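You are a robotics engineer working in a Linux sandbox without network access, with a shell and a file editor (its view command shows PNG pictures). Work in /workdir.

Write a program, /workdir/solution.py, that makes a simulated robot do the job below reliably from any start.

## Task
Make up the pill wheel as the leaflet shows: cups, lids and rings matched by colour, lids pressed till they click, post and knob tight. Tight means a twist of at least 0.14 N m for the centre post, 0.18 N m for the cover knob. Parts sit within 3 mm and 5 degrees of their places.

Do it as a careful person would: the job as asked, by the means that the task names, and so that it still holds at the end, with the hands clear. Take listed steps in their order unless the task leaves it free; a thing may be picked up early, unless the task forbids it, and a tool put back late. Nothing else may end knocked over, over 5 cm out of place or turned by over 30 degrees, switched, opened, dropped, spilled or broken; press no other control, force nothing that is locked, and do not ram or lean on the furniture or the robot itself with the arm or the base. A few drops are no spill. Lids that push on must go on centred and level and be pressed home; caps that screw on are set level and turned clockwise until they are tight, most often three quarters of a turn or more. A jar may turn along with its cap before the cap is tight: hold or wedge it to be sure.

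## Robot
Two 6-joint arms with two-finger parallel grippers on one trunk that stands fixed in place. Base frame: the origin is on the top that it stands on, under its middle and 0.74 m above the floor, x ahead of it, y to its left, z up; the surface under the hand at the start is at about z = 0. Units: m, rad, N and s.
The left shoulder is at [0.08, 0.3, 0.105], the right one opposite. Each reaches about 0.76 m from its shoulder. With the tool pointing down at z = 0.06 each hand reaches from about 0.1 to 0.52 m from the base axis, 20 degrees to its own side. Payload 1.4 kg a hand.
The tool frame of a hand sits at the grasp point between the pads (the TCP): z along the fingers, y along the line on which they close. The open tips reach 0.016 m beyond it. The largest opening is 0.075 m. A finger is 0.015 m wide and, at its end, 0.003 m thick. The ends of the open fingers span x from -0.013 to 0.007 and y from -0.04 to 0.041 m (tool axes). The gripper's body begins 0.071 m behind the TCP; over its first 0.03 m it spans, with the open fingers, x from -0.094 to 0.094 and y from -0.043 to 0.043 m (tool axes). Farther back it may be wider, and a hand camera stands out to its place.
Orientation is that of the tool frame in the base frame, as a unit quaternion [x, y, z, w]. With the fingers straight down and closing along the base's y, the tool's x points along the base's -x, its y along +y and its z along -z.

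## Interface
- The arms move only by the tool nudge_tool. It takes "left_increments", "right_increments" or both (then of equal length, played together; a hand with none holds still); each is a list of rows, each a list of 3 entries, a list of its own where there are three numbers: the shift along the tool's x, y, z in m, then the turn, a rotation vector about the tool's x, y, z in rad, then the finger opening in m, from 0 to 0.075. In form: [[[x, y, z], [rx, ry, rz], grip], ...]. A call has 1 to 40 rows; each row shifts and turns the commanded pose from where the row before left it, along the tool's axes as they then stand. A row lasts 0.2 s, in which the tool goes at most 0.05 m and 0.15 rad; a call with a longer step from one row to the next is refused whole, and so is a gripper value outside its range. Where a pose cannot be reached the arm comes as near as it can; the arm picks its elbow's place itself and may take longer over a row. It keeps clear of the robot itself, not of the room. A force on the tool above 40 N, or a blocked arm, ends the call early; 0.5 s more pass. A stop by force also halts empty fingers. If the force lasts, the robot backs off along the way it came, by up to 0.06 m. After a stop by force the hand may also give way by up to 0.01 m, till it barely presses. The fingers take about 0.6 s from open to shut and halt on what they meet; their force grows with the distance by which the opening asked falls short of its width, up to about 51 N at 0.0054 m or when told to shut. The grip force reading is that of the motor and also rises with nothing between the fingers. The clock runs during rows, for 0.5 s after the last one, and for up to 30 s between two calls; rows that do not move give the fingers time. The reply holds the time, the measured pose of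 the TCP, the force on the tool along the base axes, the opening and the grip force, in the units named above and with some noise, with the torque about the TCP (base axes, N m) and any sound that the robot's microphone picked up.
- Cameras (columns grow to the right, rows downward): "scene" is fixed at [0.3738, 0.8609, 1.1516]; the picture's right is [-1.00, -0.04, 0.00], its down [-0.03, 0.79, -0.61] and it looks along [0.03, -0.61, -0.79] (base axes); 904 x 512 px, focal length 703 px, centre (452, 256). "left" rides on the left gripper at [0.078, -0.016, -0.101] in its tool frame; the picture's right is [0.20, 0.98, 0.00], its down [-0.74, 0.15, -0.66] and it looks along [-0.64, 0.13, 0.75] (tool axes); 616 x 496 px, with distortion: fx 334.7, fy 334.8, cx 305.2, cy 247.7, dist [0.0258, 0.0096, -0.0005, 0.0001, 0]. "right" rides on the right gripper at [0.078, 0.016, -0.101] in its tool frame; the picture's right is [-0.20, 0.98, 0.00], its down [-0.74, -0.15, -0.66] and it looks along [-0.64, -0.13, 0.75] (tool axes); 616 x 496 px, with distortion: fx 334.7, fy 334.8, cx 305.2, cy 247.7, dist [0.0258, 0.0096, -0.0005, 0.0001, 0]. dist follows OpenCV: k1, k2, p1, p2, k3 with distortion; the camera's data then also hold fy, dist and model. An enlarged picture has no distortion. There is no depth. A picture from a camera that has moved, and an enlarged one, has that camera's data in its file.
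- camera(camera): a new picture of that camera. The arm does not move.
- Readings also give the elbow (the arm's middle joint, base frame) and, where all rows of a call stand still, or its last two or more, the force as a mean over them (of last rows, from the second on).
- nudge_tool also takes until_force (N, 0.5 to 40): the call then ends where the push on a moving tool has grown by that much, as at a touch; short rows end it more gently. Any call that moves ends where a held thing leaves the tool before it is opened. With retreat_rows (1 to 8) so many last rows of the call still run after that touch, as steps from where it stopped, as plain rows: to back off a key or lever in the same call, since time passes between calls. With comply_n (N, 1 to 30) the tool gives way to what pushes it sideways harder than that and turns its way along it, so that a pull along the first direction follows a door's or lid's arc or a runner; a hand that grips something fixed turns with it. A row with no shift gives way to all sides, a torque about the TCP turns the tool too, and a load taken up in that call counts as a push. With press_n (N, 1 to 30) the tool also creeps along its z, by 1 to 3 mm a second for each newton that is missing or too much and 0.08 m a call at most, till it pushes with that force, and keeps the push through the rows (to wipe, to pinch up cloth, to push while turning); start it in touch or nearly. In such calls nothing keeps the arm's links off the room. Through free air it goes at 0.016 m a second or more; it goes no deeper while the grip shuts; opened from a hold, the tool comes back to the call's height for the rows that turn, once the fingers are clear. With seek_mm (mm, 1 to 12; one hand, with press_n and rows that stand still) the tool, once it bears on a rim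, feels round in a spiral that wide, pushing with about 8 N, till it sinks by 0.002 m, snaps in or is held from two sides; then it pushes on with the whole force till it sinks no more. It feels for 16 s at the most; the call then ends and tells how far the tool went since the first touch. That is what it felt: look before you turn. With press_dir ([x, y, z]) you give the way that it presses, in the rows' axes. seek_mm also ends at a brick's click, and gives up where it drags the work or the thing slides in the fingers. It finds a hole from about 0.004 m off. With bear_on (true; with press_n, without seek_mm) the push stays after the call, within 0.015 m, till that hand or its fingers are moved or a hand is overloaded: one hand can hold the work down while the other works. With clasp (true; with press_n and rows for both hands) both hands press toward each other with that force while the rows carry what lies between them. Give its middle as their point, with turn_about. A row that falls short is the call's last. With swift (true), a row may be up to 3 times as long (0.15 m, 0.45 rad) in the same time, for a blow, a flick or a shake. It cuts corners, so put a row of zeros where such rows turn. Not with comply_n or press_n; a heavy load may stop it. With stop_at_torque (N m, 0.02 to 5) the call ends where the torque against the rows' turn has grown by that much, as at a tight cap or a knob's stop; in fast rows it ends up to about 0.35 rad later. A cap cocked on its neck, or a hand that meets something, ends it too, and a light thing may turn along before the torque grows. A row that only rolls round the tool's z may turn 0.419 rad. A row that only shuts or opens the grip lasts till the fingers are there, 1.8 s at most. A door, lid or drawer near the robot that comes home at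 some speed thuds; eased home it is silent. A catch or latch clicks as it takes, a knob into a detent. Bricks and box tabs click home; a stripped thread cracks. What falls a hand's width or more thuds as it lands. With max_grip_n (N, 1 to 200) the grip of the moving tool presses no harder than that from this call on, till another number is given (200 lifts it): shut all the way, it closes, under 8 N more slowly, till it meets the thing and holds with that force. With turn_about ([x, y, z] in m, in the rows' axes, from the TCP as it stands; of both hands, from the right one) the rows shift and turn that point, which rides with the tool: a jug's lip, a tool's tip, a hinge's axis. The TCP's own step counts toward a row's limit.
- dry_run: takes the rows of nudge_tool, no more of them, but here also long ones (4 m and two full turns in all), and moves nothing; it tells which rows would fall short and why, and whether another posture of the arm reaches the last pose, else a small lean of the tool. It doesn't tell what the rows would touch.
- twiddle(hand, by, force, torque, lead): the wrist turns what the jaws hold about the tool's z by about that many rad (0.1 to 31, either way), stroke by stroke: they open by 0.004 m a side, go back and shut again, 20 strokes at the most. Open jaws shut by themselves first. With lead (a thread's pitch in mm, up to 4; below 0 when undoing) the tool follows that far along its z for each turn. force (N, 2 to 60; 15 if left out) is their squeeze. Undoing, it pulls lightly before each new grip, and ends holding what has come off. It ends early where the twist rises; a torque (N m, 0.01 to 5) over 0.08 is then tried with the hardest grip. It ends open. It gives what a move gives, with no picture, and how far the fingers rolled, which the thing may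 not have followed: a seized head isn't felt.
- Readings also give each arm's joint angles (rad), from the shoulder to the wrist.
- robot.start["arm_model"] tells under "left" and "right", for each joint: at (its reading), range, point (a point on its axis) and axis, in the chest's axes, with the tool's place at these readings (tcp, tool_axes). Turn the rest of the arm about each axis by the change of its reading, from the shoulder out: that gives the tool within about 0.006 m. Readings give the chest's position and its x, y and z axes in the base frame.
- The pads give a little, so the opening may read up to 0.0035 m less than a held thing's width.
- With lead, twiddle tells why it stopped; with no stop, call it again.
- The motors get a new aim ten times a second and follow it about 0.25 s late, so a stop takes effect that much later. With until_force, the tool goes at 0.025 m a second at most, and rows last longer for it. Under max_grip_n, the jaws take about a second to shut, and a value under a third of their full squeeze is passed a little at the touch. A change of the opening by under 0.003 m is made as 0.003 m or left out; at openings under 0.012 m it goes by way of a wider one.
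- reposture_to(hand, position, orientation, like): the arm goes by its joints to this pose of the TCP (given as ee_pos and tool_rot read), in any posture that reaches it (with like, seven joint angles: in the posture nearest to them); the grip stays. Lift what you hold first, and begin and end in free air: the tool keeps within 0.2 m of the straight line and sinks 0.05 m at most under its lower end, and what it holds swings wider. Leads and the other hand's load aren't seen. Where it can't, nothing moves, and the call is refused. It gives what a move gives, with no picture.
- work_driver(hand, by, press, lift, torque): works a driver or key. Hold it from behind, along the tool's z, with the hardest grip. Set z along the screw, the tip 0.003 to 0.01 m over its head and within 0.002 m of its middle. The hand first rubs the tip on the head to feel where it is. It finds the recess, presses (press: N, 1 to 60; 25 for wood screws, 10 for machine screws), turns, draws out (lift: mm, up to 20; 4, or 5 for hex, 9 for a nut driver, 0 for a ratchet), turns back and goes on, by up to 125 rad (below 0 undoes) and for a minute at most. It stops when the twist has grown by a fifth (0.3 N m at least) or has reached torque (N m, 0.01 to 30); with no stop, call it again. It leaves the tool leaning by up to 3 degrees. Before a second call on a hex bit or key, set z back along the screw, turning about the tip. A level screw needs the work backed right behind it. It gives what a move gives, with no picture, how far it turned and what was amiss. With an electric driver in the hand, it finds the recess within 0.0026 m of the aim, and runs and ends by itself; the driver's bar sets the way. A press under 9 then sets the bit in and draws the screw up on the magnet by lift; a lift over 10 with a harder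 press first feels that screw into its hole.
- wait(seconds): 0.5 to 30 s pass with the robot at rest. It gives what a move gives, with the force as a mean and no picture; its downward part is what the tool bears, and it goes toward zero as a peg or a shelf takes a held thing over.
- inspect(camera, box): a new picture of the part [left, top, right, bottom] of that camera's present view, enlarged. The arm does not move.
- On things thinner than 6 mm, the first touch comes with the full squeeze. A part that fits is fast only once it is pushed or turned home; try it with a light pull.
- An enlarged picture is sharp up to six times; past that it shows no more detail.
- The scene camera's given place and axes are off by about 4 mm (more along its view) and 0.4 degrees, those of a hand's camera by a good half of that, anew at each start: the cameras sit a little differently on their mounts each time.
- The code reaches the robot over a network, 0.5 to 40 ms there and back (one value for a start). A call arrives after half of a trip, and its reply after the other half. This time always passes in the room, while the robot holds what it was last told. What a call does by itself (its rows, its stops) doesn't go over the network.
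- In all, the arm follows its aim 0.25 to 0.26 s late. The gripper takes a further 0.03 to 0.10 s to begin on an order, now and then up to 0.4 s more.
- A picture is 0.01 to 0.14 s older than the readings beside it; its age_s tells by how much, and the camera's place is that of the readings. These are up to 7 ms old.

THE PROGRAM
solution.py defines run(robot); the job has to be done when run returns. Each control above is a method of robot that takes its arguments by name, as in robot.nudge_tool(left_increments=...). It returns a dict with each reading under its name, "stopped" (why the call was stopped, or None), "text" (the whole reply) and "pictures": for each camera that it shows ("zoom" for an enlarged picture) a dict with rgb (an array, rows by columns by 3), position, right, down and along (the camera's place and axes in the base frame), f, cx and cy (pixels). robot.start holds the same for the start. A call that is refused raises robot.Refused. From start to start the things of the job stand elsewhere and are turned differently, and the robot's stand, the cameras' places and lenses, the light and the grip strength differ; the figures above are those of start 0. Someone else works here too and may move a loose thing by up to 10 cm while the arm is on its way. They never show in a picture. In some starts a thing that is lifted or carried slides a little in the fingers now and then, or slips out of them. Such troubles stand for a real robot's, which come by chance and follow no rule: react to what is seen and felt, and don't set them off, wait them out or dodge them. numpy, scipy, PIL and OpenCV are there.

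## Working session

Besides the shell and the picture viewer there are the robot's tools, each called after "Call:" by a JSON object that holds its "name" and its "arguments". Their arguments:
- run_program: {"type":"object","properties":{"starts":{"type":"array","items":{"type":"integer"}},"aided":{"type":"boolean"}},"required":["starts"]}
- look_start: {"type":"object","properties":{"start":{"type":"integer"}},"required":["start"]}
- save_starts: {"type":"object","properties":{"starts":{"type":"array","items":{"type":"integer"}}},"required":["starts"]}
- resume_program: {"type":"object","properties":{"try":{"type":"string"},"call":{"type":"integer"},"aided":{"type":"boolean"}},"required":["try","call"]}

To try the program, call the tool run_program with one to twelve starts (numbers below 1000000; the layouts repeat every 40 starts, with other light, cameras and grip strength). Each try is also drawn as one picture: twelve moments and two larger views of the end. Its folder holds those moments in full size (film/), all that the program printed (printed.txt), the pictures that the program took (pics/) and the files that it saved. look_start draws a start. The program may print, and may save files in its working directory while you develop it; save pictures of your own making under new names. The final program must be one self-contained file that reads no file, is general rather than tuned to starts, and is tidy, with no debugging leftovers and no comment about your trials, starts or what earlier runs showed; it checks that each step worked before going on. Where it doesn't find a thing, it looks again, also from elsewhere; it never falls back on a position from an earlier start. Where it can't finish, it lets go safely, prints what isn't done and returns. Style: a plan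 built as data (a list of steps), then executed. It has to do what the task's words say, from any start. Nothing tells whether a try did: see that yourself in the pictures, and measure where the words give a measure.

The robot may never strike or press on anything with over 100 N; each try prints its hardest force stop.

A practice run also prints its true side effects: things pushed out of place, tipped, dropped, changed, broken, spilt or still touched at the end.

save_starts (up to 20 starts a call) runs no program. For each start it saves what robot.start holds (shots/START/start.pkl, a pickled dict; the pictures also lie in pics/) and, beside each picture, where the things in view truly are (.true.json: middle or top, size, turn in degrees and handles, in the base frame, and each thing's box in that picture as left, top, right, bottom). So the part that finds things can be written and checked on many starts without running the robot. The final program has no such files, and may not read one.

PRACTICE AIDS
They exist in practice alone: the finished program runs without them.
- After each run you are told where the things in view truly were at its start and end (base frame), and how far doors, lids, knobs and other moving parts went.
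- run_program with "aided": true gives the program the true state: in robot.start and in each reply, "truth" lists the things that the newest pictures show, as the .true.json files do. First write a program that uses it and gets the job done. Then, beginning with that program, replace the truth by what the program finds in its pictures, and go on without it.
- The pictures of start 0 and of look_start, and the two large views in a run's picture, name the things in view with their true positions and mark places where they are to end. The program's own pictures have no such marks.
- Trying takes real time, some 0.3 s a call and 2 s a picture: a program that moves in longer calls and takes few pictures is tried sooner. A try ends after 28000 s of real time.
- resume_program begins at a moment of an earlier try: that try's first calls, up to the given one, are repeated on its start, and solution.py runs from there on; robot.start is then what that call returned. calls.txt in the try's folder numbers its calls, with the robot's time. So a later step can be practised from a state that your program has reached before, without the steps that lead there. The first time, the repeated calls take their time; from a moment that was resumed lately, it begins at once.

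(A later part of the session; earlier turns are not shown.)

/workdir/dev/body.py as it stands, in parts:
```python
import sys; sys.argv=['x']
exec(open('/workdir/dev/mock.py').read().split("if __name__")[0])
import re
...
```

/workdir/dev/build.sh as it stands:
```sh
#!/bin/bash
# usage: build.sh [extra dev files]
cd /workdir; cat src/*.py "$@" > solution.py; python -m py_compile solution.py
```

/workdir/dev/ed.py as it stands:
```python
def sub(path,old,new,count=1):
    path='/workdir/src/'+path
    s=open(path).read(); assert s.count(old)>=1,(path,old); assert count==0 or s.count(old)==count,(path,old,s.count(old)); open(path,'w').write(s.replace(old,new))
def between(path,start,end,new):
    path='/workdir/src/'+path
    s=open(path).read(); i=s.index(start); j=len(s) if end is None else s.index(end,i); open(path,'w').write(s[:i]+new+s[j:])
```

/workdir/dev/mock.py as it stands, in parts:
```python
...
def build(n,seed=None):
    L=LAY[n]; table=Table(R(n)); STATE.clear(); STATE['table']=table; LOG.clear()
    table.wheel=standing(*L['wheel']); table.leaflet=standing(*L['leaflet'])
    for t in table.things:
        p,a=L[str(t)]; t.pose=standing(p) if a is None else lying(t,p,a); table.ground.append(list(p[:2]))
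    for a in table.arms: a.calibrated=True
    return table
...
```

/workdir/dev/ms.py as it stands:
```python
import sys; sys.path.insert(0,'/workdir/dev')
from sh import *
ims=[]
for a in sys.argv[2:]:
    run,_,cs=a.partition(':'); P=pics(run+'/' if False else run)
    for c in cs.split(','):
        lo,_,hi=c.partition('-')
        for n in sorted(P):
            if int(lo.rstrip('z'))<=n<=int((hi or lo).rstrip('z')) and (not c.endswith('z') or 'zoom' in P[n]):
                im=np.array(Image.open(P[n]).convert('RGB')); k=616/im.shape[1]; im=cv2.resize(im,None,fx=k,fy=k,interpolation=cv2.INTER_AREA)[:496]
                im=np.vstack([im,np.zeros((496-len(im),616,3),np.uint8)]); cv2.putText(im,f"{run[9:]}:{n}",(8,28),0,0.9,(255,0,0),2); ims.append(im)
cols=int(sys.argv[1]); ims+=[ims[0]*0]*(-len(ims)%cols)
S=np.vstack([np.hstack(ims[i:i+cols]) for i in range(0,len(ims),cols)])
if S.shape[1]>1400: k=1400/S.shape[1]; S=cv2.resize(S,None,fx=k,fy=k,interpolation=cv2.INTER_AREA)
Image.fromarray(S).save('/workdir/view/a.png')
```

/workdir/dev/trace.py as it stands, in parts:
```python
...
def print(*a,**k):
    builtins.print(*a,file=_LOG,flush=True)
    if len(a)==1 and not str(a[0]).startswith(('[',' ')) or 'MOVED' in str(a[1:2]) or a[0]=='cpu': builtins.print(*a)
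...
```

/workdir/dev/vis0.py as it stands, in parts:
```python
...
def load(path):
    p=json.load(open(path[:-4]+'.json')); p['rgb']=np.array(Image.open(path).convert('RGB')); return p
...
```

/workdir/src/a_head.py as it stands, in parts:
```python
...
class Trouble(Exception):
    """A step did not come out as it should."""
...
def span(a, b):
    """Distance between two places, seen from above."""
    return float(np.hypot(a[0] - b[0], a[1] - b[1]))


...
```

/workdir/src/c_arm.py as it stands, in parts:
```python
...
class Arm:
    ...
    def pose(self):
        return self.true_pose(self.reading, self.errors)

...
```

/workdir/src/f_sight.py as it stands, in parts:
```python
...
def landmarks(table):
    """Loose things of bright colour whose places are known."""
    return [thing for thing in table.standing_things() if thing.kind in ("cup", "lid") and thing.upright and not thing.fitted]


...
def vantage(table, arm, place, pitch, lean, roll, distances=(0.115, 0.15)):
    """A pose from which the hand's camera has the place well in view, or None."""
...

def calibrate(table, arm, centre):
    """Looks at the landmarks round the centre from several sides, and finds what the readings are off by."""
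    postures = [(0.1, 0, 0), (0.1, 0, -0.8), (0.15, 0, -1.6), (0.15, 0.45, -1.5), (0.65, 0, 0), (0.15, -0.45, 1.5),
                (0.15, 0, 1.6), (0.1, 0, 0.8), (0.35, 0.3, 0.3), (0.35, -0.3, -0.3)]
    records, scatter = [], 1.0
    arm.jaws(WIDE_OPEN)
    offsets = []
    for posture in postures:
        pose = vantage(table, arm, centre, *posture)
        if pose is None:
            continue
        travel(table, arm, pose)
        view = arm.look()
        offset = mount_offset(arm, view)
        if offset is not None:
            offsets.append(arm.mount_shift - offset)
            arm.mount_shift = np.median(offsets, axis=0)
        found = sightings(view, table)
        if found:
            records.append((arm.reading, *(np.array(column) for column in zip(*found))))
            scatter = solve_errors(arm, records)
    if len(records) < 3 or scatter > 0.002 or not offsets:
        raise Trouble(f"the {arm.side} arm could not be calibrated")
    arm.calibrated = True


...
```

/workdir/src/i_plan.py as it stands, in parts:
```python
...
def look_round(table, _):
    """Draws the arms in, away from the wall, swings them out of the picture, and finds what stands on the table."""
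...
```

```bash
cd /workdir && cat dev/sh.py | head -30; grep -n "left the tool" runs/040_start3007/calls.txt runs/040_start3030/calls.txt | cut -c1-300; grep -n "limit" runs/040_start3036/calls.txt | cut -c1-300; tail -5 runs/040_start3039/calls.txt | cut -c1-200
```

```text
import sys,glob,os,numpy as np,cv2
from PIL import Image
def pics(run):
    d=f'/workdir/runs/{run}'
    calls=[int(l.split()[0]) for l in open(d+'/calls.txt') if l.split() and l.split()[-1] in('camera','inspect')]
    files=[f for f in sorted(glob.glob(d+'/pics/*.png'),key=lambda f:int(os.path.basename(f).split('_')[0])) if not os.path.basename(f).startswith('000')]
    if len(calls)!=len(files): print('count mismatch',len(calls),len(files))
    return dict(zip(calls[::-1],files[::-1]))
if __name__=='__main__':
    P=pics(sys.argv[1]); cols=int(sys.argv[2]); ims=[]; want=[]
    for a in sys.argv[3:]:
        lo,_,hi=a.partition('-'); want+=[n for n in sorted(P) if int(lo)<=n<=int(hi or lo)]
    for n in want:
        im=np.array(Image.open(P[n]).convert('RGB')); k=616/im.shape[1]; im=cv2.resize(im,None,fx=k,fy=k,interpolation=cv2.INTER_AREA)[:496]
        im=np.vstack([im,np.zeros((496-len(im),616,3),np.uint8)]); cv2.putText(im,str(n),(8,28),0,0.9,(255,0,0),2); ims.append(im)
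    ims+=[ims[0]*0]*(-len(ims)%cols)
    S=np.vstack([np.hstack(ims[i:i+cols]) for i in range(0,len(ims),cols)])
    if S.shape[1]>1500: k=1500/S.shape[1]; S=cv2.resize(S,None,fx=k,fy=k,interpolation=cv2.INTER_AREA)
    Image.fromarray(S).save('/workdir/view/a.png')
1111 1247.9 s nudge_tool
1112 1247.9 s camera
1113 1249.6 s nudge_tool
1114 1249.7 s dry_run
1115 1258.0 s nudge_tool
```

View /workdir/runs/040_start3039/film.png

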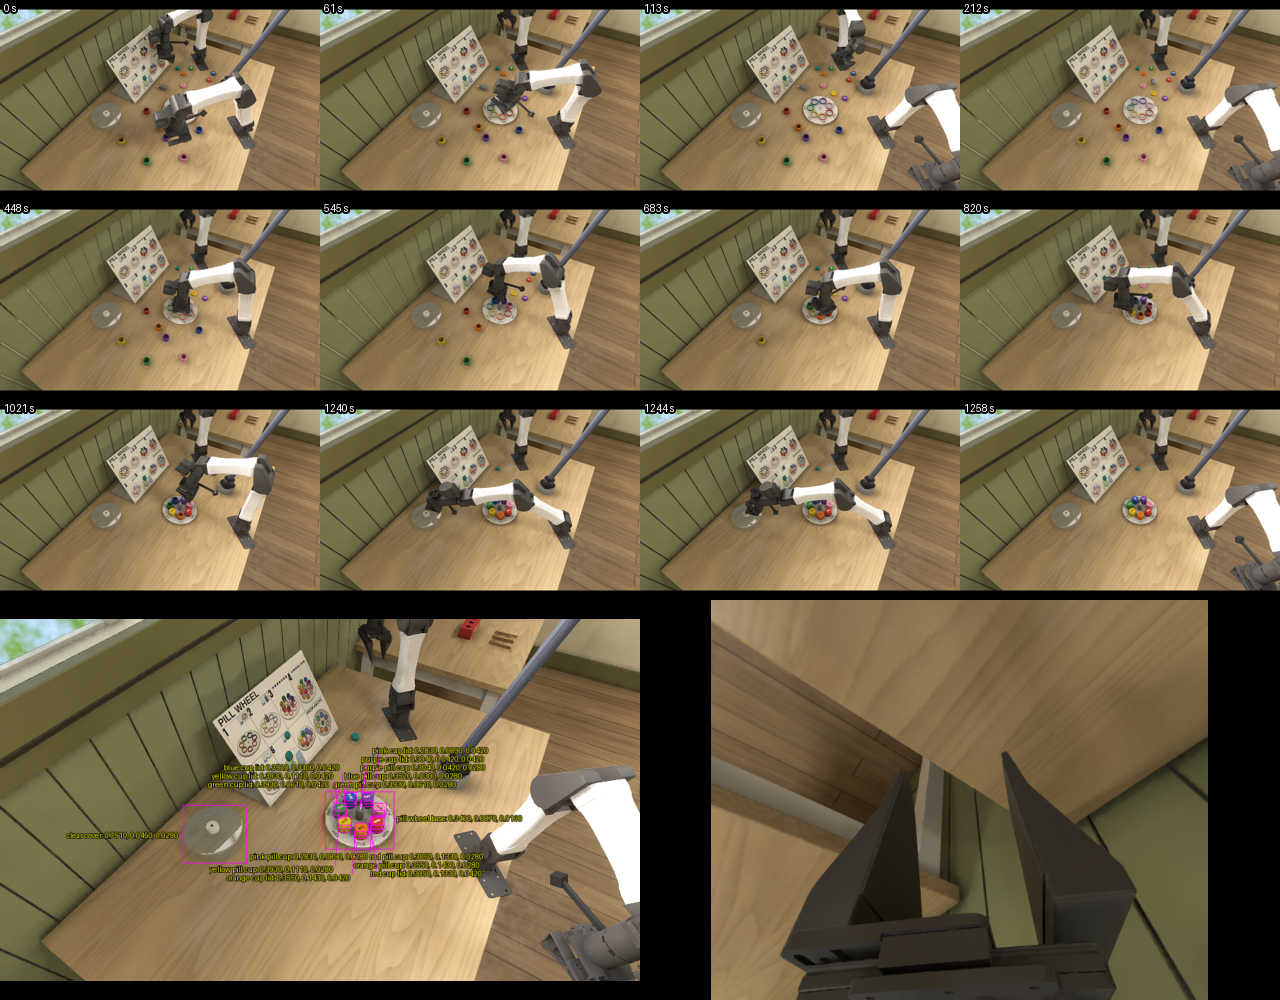

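```bash
cd /workdir && tail -48 runs/040_start3039/calls.txt | tr '\n' ';'; python dev/ms.py 3 040_start3039:1080-1115
```

```text
1068 1208.1 s nudge_tool;1069 1210.0 s nudge_tool;1070 1210.0 s camera;1071 1211.5 s nudge_tool;1072 1212.6 s nudge_tool;1073 1212.6 s camera;1074 1212.8 s inspect;1075 1216.3 s nudge_tool;1076 1216.4 s dry_run;1077 1216.4 s dry_run;1078 1218.0 s nudge_tool;1079 1218.0 s camera;1080 1219.0 s nudge_tool;1081 1221.1 s nudge_tool;1082 1222.2 s nudge_tool;1083 1223.2 s nudge_tool;1084 1224.7 s nudge_tool;1085 1224.7 s camera;1086 1224.9 s inspect;1087 1224.9 s camera;1088 1225.8 s dry_run;1089 1225.8 s dry_run;1090 1228.9 s nudge_tool;1091 1228.9 s inspect;1092 1230.9 s nudge_tool;1093 1231.8 s nudge_tool;1094 1232.7 s nudge_tool;1095 1233.6 s nudge_tool;1096 1234.5 s nudge_tool;1097 1237.8 s nudge_tool;1098 1238.9 s nudge_tool;1099 1240.2 s nudge_tool;1100 1240.2 s camera;1101 1240.3 s inspect;1102 1241.1 s camera;1103 1242.0 s dry_run;1104 1242.0 s dry_run;1105 1242.9 s nudge_tool;1106 1242.9 s inspect;1107 1244.3 s nudge_tool;1108 1244.4 s camera;1109 1246.1 s nudge_tool;1110 1246.1 s camera;1111 1247.9 s nudge_tool;1112 1247.9 s camera;1113 1249.6 s nudge_tool;1114 1249.7 s dry_run;1115 1258.0 s nudge_tool;
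```

View /workdir/view/a.png

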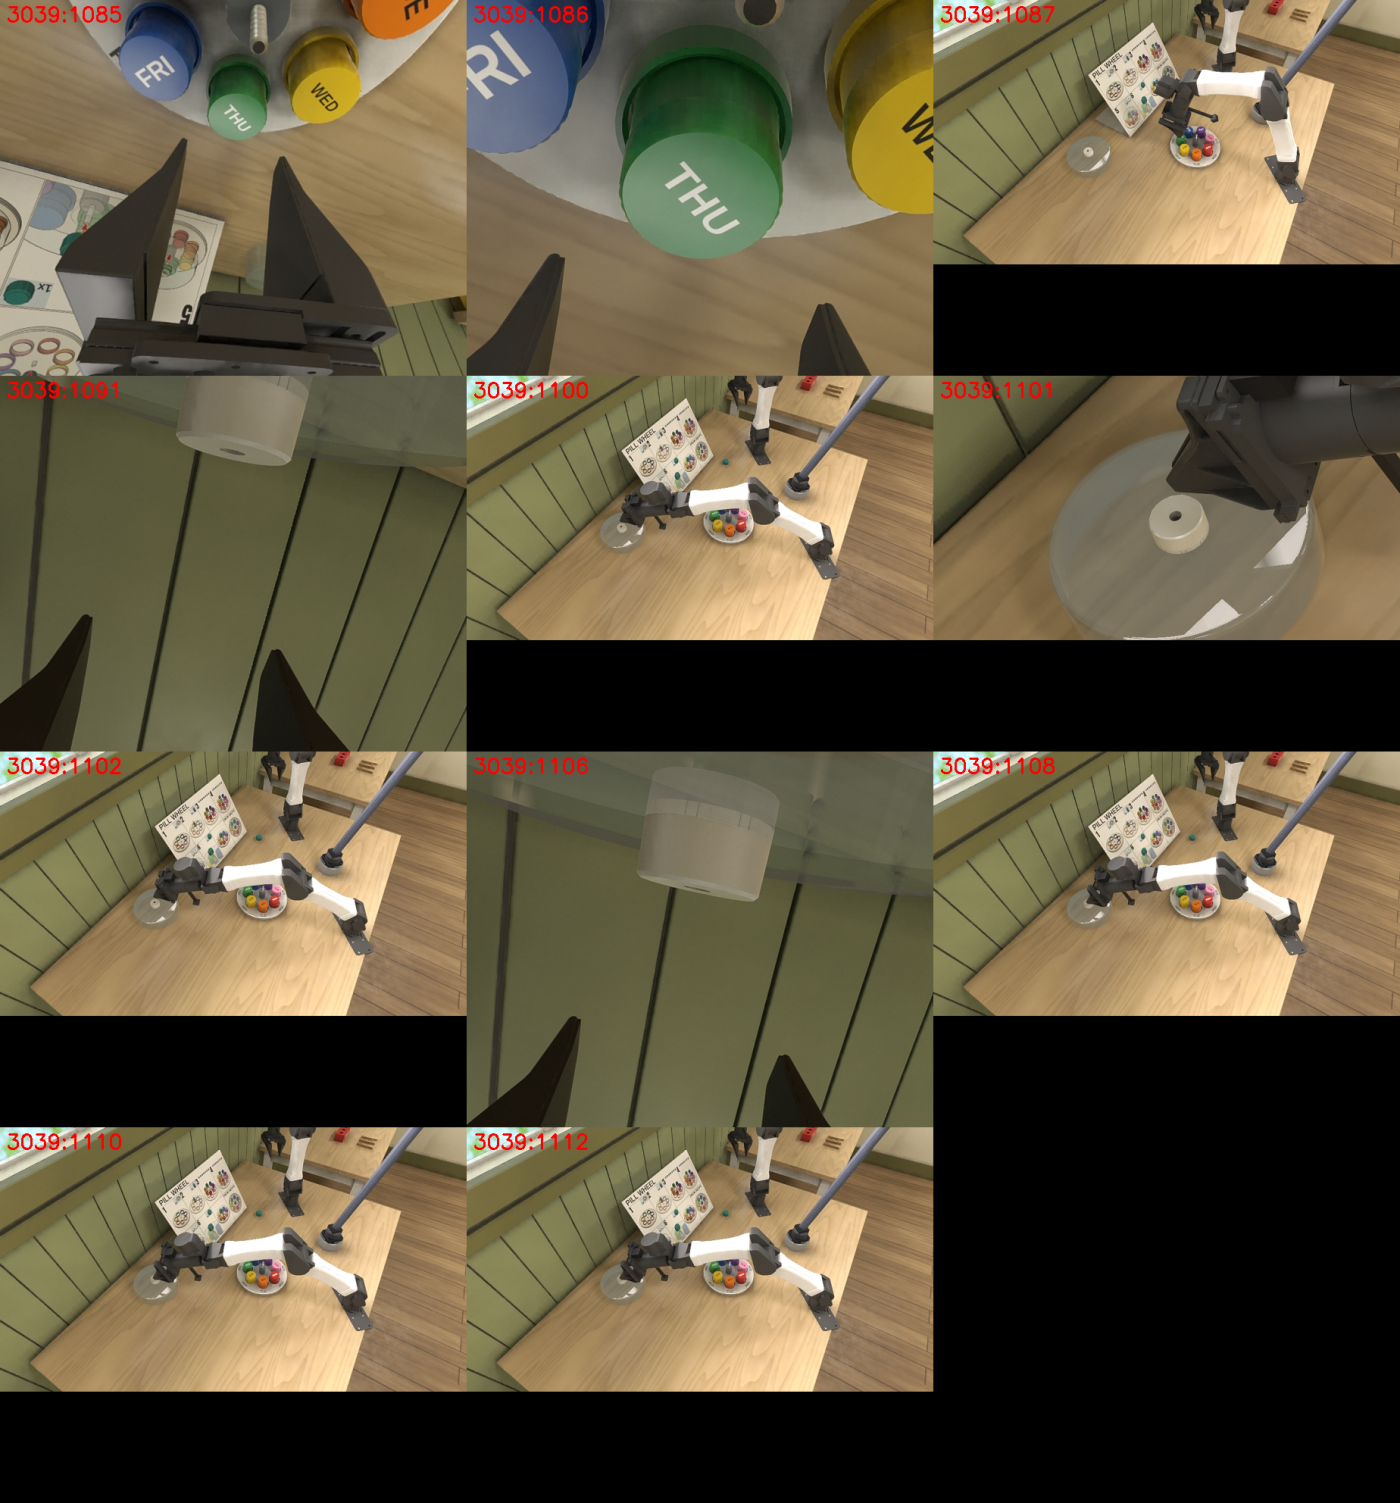

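```bash
cd /workdir && python - <<'E'
import sys; sys.path.insert(0,'dev')
import pickle,numpy as np
L=pickle.load(open('dev/layouts.pkl','rb'))
print(type(L), list(L.items())[0] if isinstance(L,dict) else L[0])
E
cat dev/mock.py; ls runs/040_start3007/film; awk '{printf "%s:%s:%s ", $1,$2,substr($4,1,3)}' runs/040_start3036/calls.txt | tr ' ' '\n' | sed -n '1010,1168p' | tr '\n' ' '
```

```text
<class 'dict'> (0, {'wheel': ([0.361, 0.046, 0], np.float64(-3.9095375244672983)), 'leaflet': (array([ 0.40962667, -0.20322865,  0.        ]), np.float64(2.354592653589793)), 'post': (array([ 0.436, -0.104,  0.   ]), np.float64(1.0995574287564276)), 'red cup': (array([0.532, 0.105, 0.   ]), None), 'orange cup': (array([0.333, 0.292, 0.   ]), None), 'yellow cup': (array([0.605, 0.163, 0.   ]), None), 'green cup': (array([0.633, 0.308, 0.   ]), None), 'blue cup': (array([0.474, 0.235, 0.   ]), None), 'purple cup': (array([0.585, 0.255, 0.   ]), None), 'pink cup': (array([0.457, 0.307, 0.   ]), None), 'red lid': (array([ 0.125, -0.125,  0.   ]), None), 'orange lid': (array([ 0.232, -0.157,  0.   ]), None), 'yellow lid': (array([ 0.215, -0.062,  0.   ]), None), 'green lid': (array([ 0.179, -0.199,  0.   ]), None), 'blue lid': (array([ 0.001, -0.113,  0.   ]), None), 'pink lid': (array([ 0.27 , -0.096,  0.   ]), None), 'cover': (array([0.72 , 0.077, 0.   ]), None), 'knob': (array([ 0.3213024 , -0.16102314,  0.        ]), None), 'purple lid': (array([ 0.21147259, -0.29421533,  0.        ]), None)})
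import sys,time,io,contextlib
import glob,json,pickle
exec(''.join(open(f).read() for f in sorted(glob.glob('/workdir/src/*.py'))))
np.set_printoptions(precision=2,suppress=True,linewidth=170)
LAY=pickle.load(open('/workdir/dev/layouts.pkl','rb'))
class R:
    Refused=RuntimeError
    def dry_run(s,**k): STATE['dry']=STATE.get('dry',0)+1; assert 0<len(list(k.values())[0])<=40; return {'text':''}
    def __init__(s,n): s.start=pickle.load(open(f'/workdir/shots/{n}/start.pkl','rb'))
LOG=[]; STATE={}
def play(self,rows,**o):
    table=STATE['table']; room=Room(table,self,right_now=True) if len(rows)>6 and STATE.get('go') else None
    for sh,rv,g in rows:
        self.reading=self.reading@Pose(turn(rv),np.array(sh))
        if self.reserve(self.pose)<0.005: STATE['limit']=STATE.get('limit',0)+1
        if room is not None:
            c=room.at(self.pose,self.gap,None if self.load is None else self.hold@self.load.shell); STATE['clear']=min(STATE.get('clear',1),c)
        if self.load is not None and self.load.kind=='cup': STATE['tilt']=max(STATE.get('tilt',0),(self.pose@self.hold).tilt)
    STATE['rows']=STATE.get('rows',0)+len(rows); self.opening=self.gap
    return 'stop_at_torque' in o
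Arm.play=play; Arm.grips=lambda s,t:True; Arm.look=lambda s,*a,**k:None
def press(self,force,depth=0.012,**o):
    t=self.load; self.clicked|=force>10
    if t is not None:
        P=self.pose@self.hold; table=STATE['table']
        z=(table.wheel@table.seat(t))[2]+(ENTRY if span(P.p,table.wheel@table.seat(t))>0.004 else REST)[t.kind] if span(P.p,table.wheel.p)<0.08 else (0 if P.tilt<0.4 else t.width/2)
        self.reading=self.reading.shifted(UP*(z-P.p[2]))
Arm.press=press
pinpoint=lambda v,t,g,h=():(g,1.0); seen_in_hand=lambda a:None; track_wheel=lambda t,a:True; examine_post=lambda t:None; survey=lambda t,e:None
find_leaflet=lambda *a:None; height_on_axis=lambda table,t:STATE.get('h',0.0); check_seat=lambda *a:None
_take=take
def take(table,arm,thing,way):
    r=Room(table,arm,thing,thing.pose); g=grasp_pose(thing,thing.pose,*way)
    LOG.append(f"{thing.paint[:3]}{thing.kind[:3]}:{arm.side[0]}{np.degrees(way[1]):.0f}/{r.at(g,thing.width+2*LEEWAY)*1000:.0f}"); _take(table,arm,thing,way)
_go=go
def go(table,arm,goal):
    STATE['go']=True
    try: _go(table,arm,goal)
    finally: STATE['go']=False
def build(n,seed=None):
    L=LAY[n]; table=Table(R(n)); STATE.clear(); STATE['table']=table; LOG.clear()
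    table.wheel=standing(*L['wheel']); table.leaflet=standing(*L['leaflet'])
    for t in table.things:
        p,a=L[str(t)]; t.pose=standing(p) if a is None else lying(t,p,a); table.ground.append(list(p[:2]))
    for a in table.arms: a.calibrated=True
    return table
def shove(table,rng,which):
    for _ in range(200):
        d=rng.uniform(0.05,0.1)*heading(rng.uniform(0,7)); t=None if which=='wheel' else which
        p=(table.wheel.p if t is None else t.middle)+d; rad=0.1 if t is None else t.radius
        w=table.wheel
        if t is None: table.wheel=None
        P=table.pillars(without=t); table.wheel=w
        if (np.linalg.norm(P[:,:2]-p[:2],axis=1)-P[:,2]).min()>rad+0.01 and table.gap_to_leaflet(np.array([[p[0],p[1],0,rad]]))>0.01 and span(p,table.left.root)<0.75:
            if t is None: table.wheel=w.shifted(d)
            else: t.pose=t.pose.shifted(d)
            return d
def one(arg):
    n,mode=arg; t0=time.time(); table=build(n); rng=np.random.default_rng(n+1000*len(mode)); out=io.StringIO()
    if mode.startswith('wheel'): shove(table,rng,'wheel')
    with contextlib.redirect_stdout(out):
        try:
            table.scene.look=lambda:None; look_round(table,None); LOG.append('start:x0/%.0f'%(STATE['clear']*1000))
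            undone=carry_out(table,assembly(table))
        except Trouble as e: print('EXC',e); undone=[1]
    msgs=sorted(set(l for l in out.getvalue().split('\n') if l and 'height' not in l))
    hard=[l for l in LOG if int(l.split('/')[1])<9 or abs(int(l.split(':')[1][1:].split('/')[0]))>45]
    return f"{n:2d} {'FAIL' if undone else 'ok  '} r={span(table.wheel.p,table.left.root):.2f} takes={len(LOG)} rows={STATE['rows']} dry={STATE.get('dry')} clear={STATE.get('clear',1)*1000:.0f} tilt={np.degrees(STATE.get('tilt',0)):.0f} lim={STATE.get('limit',0)} {time.time()-t0:.0f}s {' '.join(hard)} {msgs or ''}"
if __name__=='__main__':
    from multiprocessing import Pool
    mode=sys.argv[1]; ns=[int(a) for a in sys.argv[2:]] or range(40)
    with Pool(2) as p:
        for l in p.imap(one,[(n,mode) for n in ns]): print(l,flush=True)
00_0s.png
01_40s.png
02_110s.png
03_188s.png
04_403s.png
05_559s.png
06_675s.png
07_832s.png
08_1057s.png
09_1190s.png
10_1426s.png
11_1574s.png
1010:1086.1:ins 1011:1086.3:cam 1012:1087.8:nud 1013:1088.7:nud 1014:1089.6:nud 1015:1089.6:cam 1016:1090.8:nud 1017:1094.3:nud 1018:1094.3:cam 1019:1095.6:nud 1020:1096.7:nud 1021:1096.7:cam 1022:1097.0:ins 1023:1097.1:cam 1024:1097.4:dry 1025:1097.5:dry 1026:1101.7:nud 1027:1101.7:ins 1028:1102.9:nud 1029:1103.8:nud 1030:1104.7:nud 1031:1105.6:nud 1032:1106.5:nud 1033:1107.5:nud 1034:1110.2:nud 1035:1110.2:ins 1036:1113.1:nud 1037:1113.2:dry 1038:1113.2:dry 1039:1117.0:nud 1040:1117.0:ins 1041:1117.0:cam 1042:1118.7:nud 1043:1119.7:nud 1044:1119.7:cam 1045:1120.8:nud 1046:1122.1:nud 1047:1123.0:nud 1048:1124.5:nud 1049:1126.6:nud 1050:1126.6:cam 1051:1127.8:nud 1052:1128.7:nud 1053:1129.6:nud 1054:1130.6:nud 1055:1130.6:cam 1056:1131.7:nud 1057:1133.8:nud 1058:1133.8:cam 1059:1136.0:nud 1060:1137.1:nud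 1061:1137.1:cam 1062:1137.3:ins 1063:1141.3:nud 1064:1141.3:cam 1065:1142.5:nud 1066:1143.8:nud 1067:1153.3:nud 1068:1154.4:nud 1069:1156.2:nud 1070:1163.1:nud 1071:1163.1:cam 1072:1164.2:nud 1073:1165.1:nud 1074:1166.8:nud 1075:1174.4:nud 1076:1175.5:nud 1077:1177.2:nud 1078:1184.4:nud 1079:1184.4:cam 1080:1185.5:nud 1081:1186.4:nud 1082:1187.3:nud 1083:1189.0:nud 1084:1197.4:nud 1085:1198.5:nud 1086:1200.2:nud 1087:1207.4:nud 1088:1207.4:cam 1089:1208.5:nud 1090:1209.4:nud 1091:1210.4:nud 1092:1211.9:nud 1093:1220.2:nud 1094:1221.3:nud 1095:1223.1:nud 1096:1230.2:nud 1097:1230.2:cam 1098:1231.3:nud 1099:1232.3:nud 1100:1234.0:nud 1101:1243.5:nud 1102:1244.7:nud 1103:1246.4:nud 1104:1253.5:nud 1105:1253.5:cam 1106:1254.6:nud 1107:1255.5:nud 1108:1256.5:nud 1109:1258.0:nud 1110:1265.5:nud 1111:1266.6:nud 1112:1268.4:nud 1113:1275.5:nud 1114:1275.5:cam 1115:1276.7:nud 1116:1277.6:nud 1117:1278.5:nud 1118:1280.0:nud 1119:1288.0:nud 1120:1289.1:nud 1121:1290.8:nud 1122:1298.0:nud 1123:1298.0:cam 1124:1299.2:nud 1125:1301.0:nud 1126:1308.6:nud 1127:1309.7:nud 1128:1311.5:nud 1129:1318.6:nud 1130:1318.6:cam 1131:1319.7:nud 1132:1320.6:nud 1133:1321.5:nud 1134:1323.2:nud 1135:1330.8:nud 1136:1331.9:nud 1137:1333.6:nud 1138:1340.8:nud 1139:1340.8:cam 1140:1341.9:nud 1141:1342.8:nud 1142:1344.5:nud 1143:1352.9:nud 1144:1354.0:nud 1145:1355.7:nud 1146:1362.9:nud 1147:1362.9:cam 1148:1364.0:nud 1149:1364.9:nud 1150:1365.8:nud 1151:1367.5:nud 1152:1368.8:nud 1153:1369.9:nud 1154:1371.2:nud 1155:1373.0:nud 1156:1373.0:cam 1157:1374.2:nud 1158:1375.1:nud 1159:1376.0:nud 1160:1377.5:nud 1161:1378.7:nud 1162:1379.8:nud 1163:1381.1:nud 1164:1382.2:nud 1165:1382.2:cam 1166:1382.4:ins 1167:1382.5:dry 1168:1387.7:nud 
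```

```bash
cd /workdir && cat > dev/calgeo.py <<'E'
import sys; sys.argv=sys.argv[:1]+sys.argv[1:]
src=open('/workdir/dev/mock.py').read().split("if __name__")[0]; exec(src)
postures = [(0.1, 0, 0), (0.1, 0, -0.8), (0.15, 0, -1.6), (0.15, 0.45, -1.5), (0.65, 0, 0), (0.15, -0.45, 1.5),(0.15, 0, 1.6), (0.1, 0, 0.8), (0.35, 0.3, 0.3), (0.35, -0.3, -0.3)]
def job(n):
    table=build(n); table.scene.look=lambda:None
    for a in table.arms: a.calibrated=False
    look_round(table,None); out=f"{n:2d} cover {span(table.cover.pose.p,table.left.root):.3f} cup {max(span(c.pose.p,table.left.root) for c in table.cups.values()):.3f}"
    for arm in table.arms:
        near = sorted((thing.middle for thing in landmarks(table)), key=lambda place: span(place, arm.root))[:6]
        c=table.wheel.p if arm is table.left else np.median(near,axis=0)
        s=''
        for posture in postures:
            s+=next((str(k) for k,centre in enumerate(np.linspace(c,table.wheel.p,4)) if vantage(table,arm,centre,*posture)),'-')
        out+=f" {arm.side} {span(c,arm.root):.2f} {s}"
    return out
from multiprocessing import Pool
with Pool(2) as p:
    for l in p.imap(job,range(40)): print(l,flush=True)
E
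OMP_NUM_THREADS=1 python dev/calgeo.py
```

```text
 0 cover 0.697 cup 0.573 left 0.39 0000000000 right 0.21 0000200000
 1 cover 0.550 cup 0.446 left 0.34 0000000000 right 0.26 0000100000
 2 cover 0.658 cup 0.638 left 0.36 0000000000 right 0.31 0000010000
 3 cover 0.600 cup 0.511 left 0.34 0000000000 right 0.13 1101230112
 4 cover 0.722 cup 0.582 left 0.37 0000000000 right 0.31 0000000000
 5 cover 0.737 cup 0.678 left 0.37 0000000000 right 0.29 0000110000
 6 cover 0.546 cup 0.416 left 0.27 0000-00000 right 0.31 0000000000
 7 cover 0.709 cup 0.640 left 0.38 0000000000 right 0.28 0000100000
 8 cover 0.558 cup 0.453 left 0.35 0000000000 right 0.30 0000100000
 9 cover 0.572 cup 0.604 left 0.28 0000-00000 right 0.50 0000000000
10 cover 0.551 cup 0.487 left 0.20 0000-00000 right 0.38 0000000000
11 cover 0.705 cup 0.583 left 0.28 0000-00000 right 0.23 0000100000
12 cover 0.541 cup 0.424 left 0.37 0000000000 right 0.24 0000100000
13 cover 0.707 cup 0.602 left 0.30 0000-00000 right 0.30 0000110000
14 cover 0.650 cup 0.555 left 0.41 0000000000 right 0.28 0000110000
15 cover 0.734 cup 0.651 left 0.42 0000000000 right 0.30 0000110000
16 cover 0.525 cup 0.416 left 0.25 0000-00000 right 0.37 0000000000
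17 cover 0.706 cup 0.676 left 0.28 0000-00000 right 0.32 0000000000
18 cover 0.557 cup 0.454 left 0.28 0000-00000 right 0.26 0000100000
19 cover 0.518 cup 0.428 left 0.25 0000-00000 right 0.28 0000110000
20 cover 0.681 cup 0.581 left 0.28 0000-00000 right 0.20 0000220000
21 cover 0.670 cup 0.636 left 0.35 0000000000 right 0.35 0000000000
22 cover 0.693 cup 0.648 left 0.40 0000000000 right 0.34 0000--0000
23 cover 0.701 cup 0.635 left 0.33 0000000000 right 0.27 0000110000
24 cover 0.734 cup 0.622 left 0.29 0000-00000 right 0.22 0000100000
25 cover 0.745 cup 0.717 left 0.40 0000000000 right 0.31 0000010000
26 cover 0.519 cup 0.442 left 0.34 0000000000 right 0.32 0000000000
27 cover 0.534 cup 0.390 left 0.31 0000000000 right 0.28 0000100000
28 cover 0.511 cup 0.395 left 0.31 0000000000 right 0.34 0000000000
29 cover 0.558 cup 0.417 left 0.27 0000-00000 right 0.32 0000010000
30 cover 0.550 cup 0.472 left 0.24 0000-00000 right 0.43 0000000000
31 cover 0.744 cup 0.618 left 0.40 0000000000 right 0.25 0000100000
32 cover 0.564 cup 0.425 left 0.21 0000-00000 right 0.39 0000000000
33 cover 0.639 cup 0.569 left 0.27 0000-00000 right 0.28 0000110000
34 cover 0.597 cup 0.451 left 0.26 0000-00000 right 0.33 0000000000
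35 cover 0.500 cup 0.548 left 0.25 0000-00000 right 0.42 0000000000
36 cover 0.649 cup 0.634 left 0.33 0000000000 right 0.36 0000010001
37 cover 0.672 cup 0.640 left 0.34 0000000000 right 0.38 0000000000
38 cover 0.532 cup 0.410 left 0.27 0000-00000 right 0.27 0000200000
39 cover 0.737 cup 0.639 left 0.35 0000000000 right 0.21 0000210000
```

```bash
cd /workdir && python - <<'E'
import sys; sys.path.insert(0,'dev')
from ed import *
sub('src/f_sight.py','''def calibrate(table, arm, centre):
    """Looks at the landmarks round the centre from several sides, and finds what the readings are off by."""''','''def calibrate(table, arm, centres):
    """Looks at the landmarks round one of the centres from several sides, and finds what the readings are off by."""''')
sub('src/f_sight.py','''        pose = vantage(table, arm, centre, *posture)
''','''        pose = next(filter(None, (vantage(table, arm, centre, *posture) for centre in centres)), None)
''')
sub('src/i_plan.py','''    near = sorted((thing.middle for thing in landmarks(table)), key=lambda place: span(place, arm.root))[:6]
    if arm is table.left and table.wheel is not None:
        near = [table.wheel.p]
    if not near:
        raise Trouble(f"the {arm.side} arm has nothing to be calibrated on")
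    calibrate(table, arm, np.median(near, axis=0))
''','''    places = sorted((thing.middle for thing in landmarks(table)), key=lambda place: span(place, arm.root))
    if not places:
        raise Trouble(f"the {arm.side} arm has nothing to be calibrated on")
    middle = np.median(places, axis=0) if table.wheel is None else table.wheel.p
    calibrate(table, arm, [middle] if arm is table.left else np.linspace(np.median(places[:6], axis=0), middle, 4))
''')
E
for r in runs/039_*; do grep -A40 "calibrate left" $r/trace.txt | grep -m1 -- "-> \[" | cut -c1-170; done; dev/build.sh dev/aid.py dev/trace.py
```

```text
[  79   64.9s]   -> [  1.76  -3.3    3.18   4.64  -3.35 -19.25   2.72  -1.88  -1.69  10.76  -2.6   12.15   9.01  -1.14  -4.47  -0.55] [ 0.48 -0.09 -0.63]
[  88   65.3s]   -> [ -3.51  12.68   4.07  37.05  22.3  -36.31  11.22  10.61   4.65  16.21  -1.79  -7.01  13.8    2.42  -7.36   1.6 ] [-0.74 -1.82  1.15]
[  77   63.8s]   -> [  2.08   0.04   0.33 -43.41  -1.2   42.47  -8.39   0.21   2.58   5.53   0.97   2.02   9.73  -1.    -7.76  -1.52] [ 3.24  1.25 -1.92]
[  71   65.6s]   -> [-11.27  -1.13  -6.12   3.06  41.71  31.92  -0.58   2.33  -2.65   3.17  -0.    13.52   4.44  -3.6   -7.14  -0.21] [-1.31 -0.21 -0.55]
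[  87   70.0s]   -> [  8.56   0.99   4.15 140.97 -27.45  20.    26.85   9.06  -7.26  10.67  -0.26   5.13 -10.    -0.33  -8.7    1.26] [0.32 1.97 1.19]
[  69   64.0s]   -> [  0.74  -1.4    1.53  -8.12   2.26   8.17   5.52   4.74  -1.96   9.84  -7.54  10.46   4.78  -0.8  -10.33   2.14] [ 0.22 -0.37  5.4 ]
[  73   61.5s]   -> [ 15.44  -3.27 -11.02  39.55 -31.53 -28.81   5.87  -7.03  -4.45  12.03  -0.83   4.83  11.58  -0.65  -5.95   0.29] [-1.43  1.71 -0.86]
[  69   61.8s]   -> [-10.54  -6.12  -0.21  16.45  40.96   3.34   3.94  -1.15  -2.54   7.31  -1.79  10.19  11.04   0.75  -8.98   2.17] [ 0.85  0.62 -2.58]
[  74   62.4s]   -> [ -7.95  -3.65   4.15  51.23  10.2  -14.94  11.44   0.36  -2.24   2.84   1.55   4.99   7.42  -3.46  -7.39   0.7 ] [ 1.01 -1.22 -1.08]
[  72   62.8s]   -> [ -2.05  -2.76  -3.91 -57.58 -22.45  18.38 -20.06  14.14   0.3   13.78   0.29   4.     6.65  -0.06 -11.06   0.35] [ 0.77 -0.99 -0.02]
[  73   72.2s]   -> [ -2.6    3.76  -4.75 -16.93  13.09  -3.39  -0.58   0.3    2.19  -1.25   0.14  14.78   0.55  -0.43  -5.97  -0.43] [-1.69  1.94  2.  ]
[  76   65.4s]   -> [ -0.53  -7.18  -4.68  27.63  24.74 -75.78  14.28  -8.44  -3.5    0.78   1.21  13.1    4.38  -1.97  -6.66  -1.01] [-1.58  1.9   0.05]Traceback (most recent call last):
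  File "<stdin>", line 3, in <module>
  File "/workdir/dev/ed.py", line 3, in sub
    s=open(path).read(); assert s.count(old)>=1,(path,old); assert count==0 or s.count(old)==count,(path,old,s.count(old)); open(path,'w').write(s.replace(old,new))
      ~~~~^^^^^^
FileNotFoundError: [Errno 2] No such file or directory: '/workdir/src/src/f_sight.py'
```

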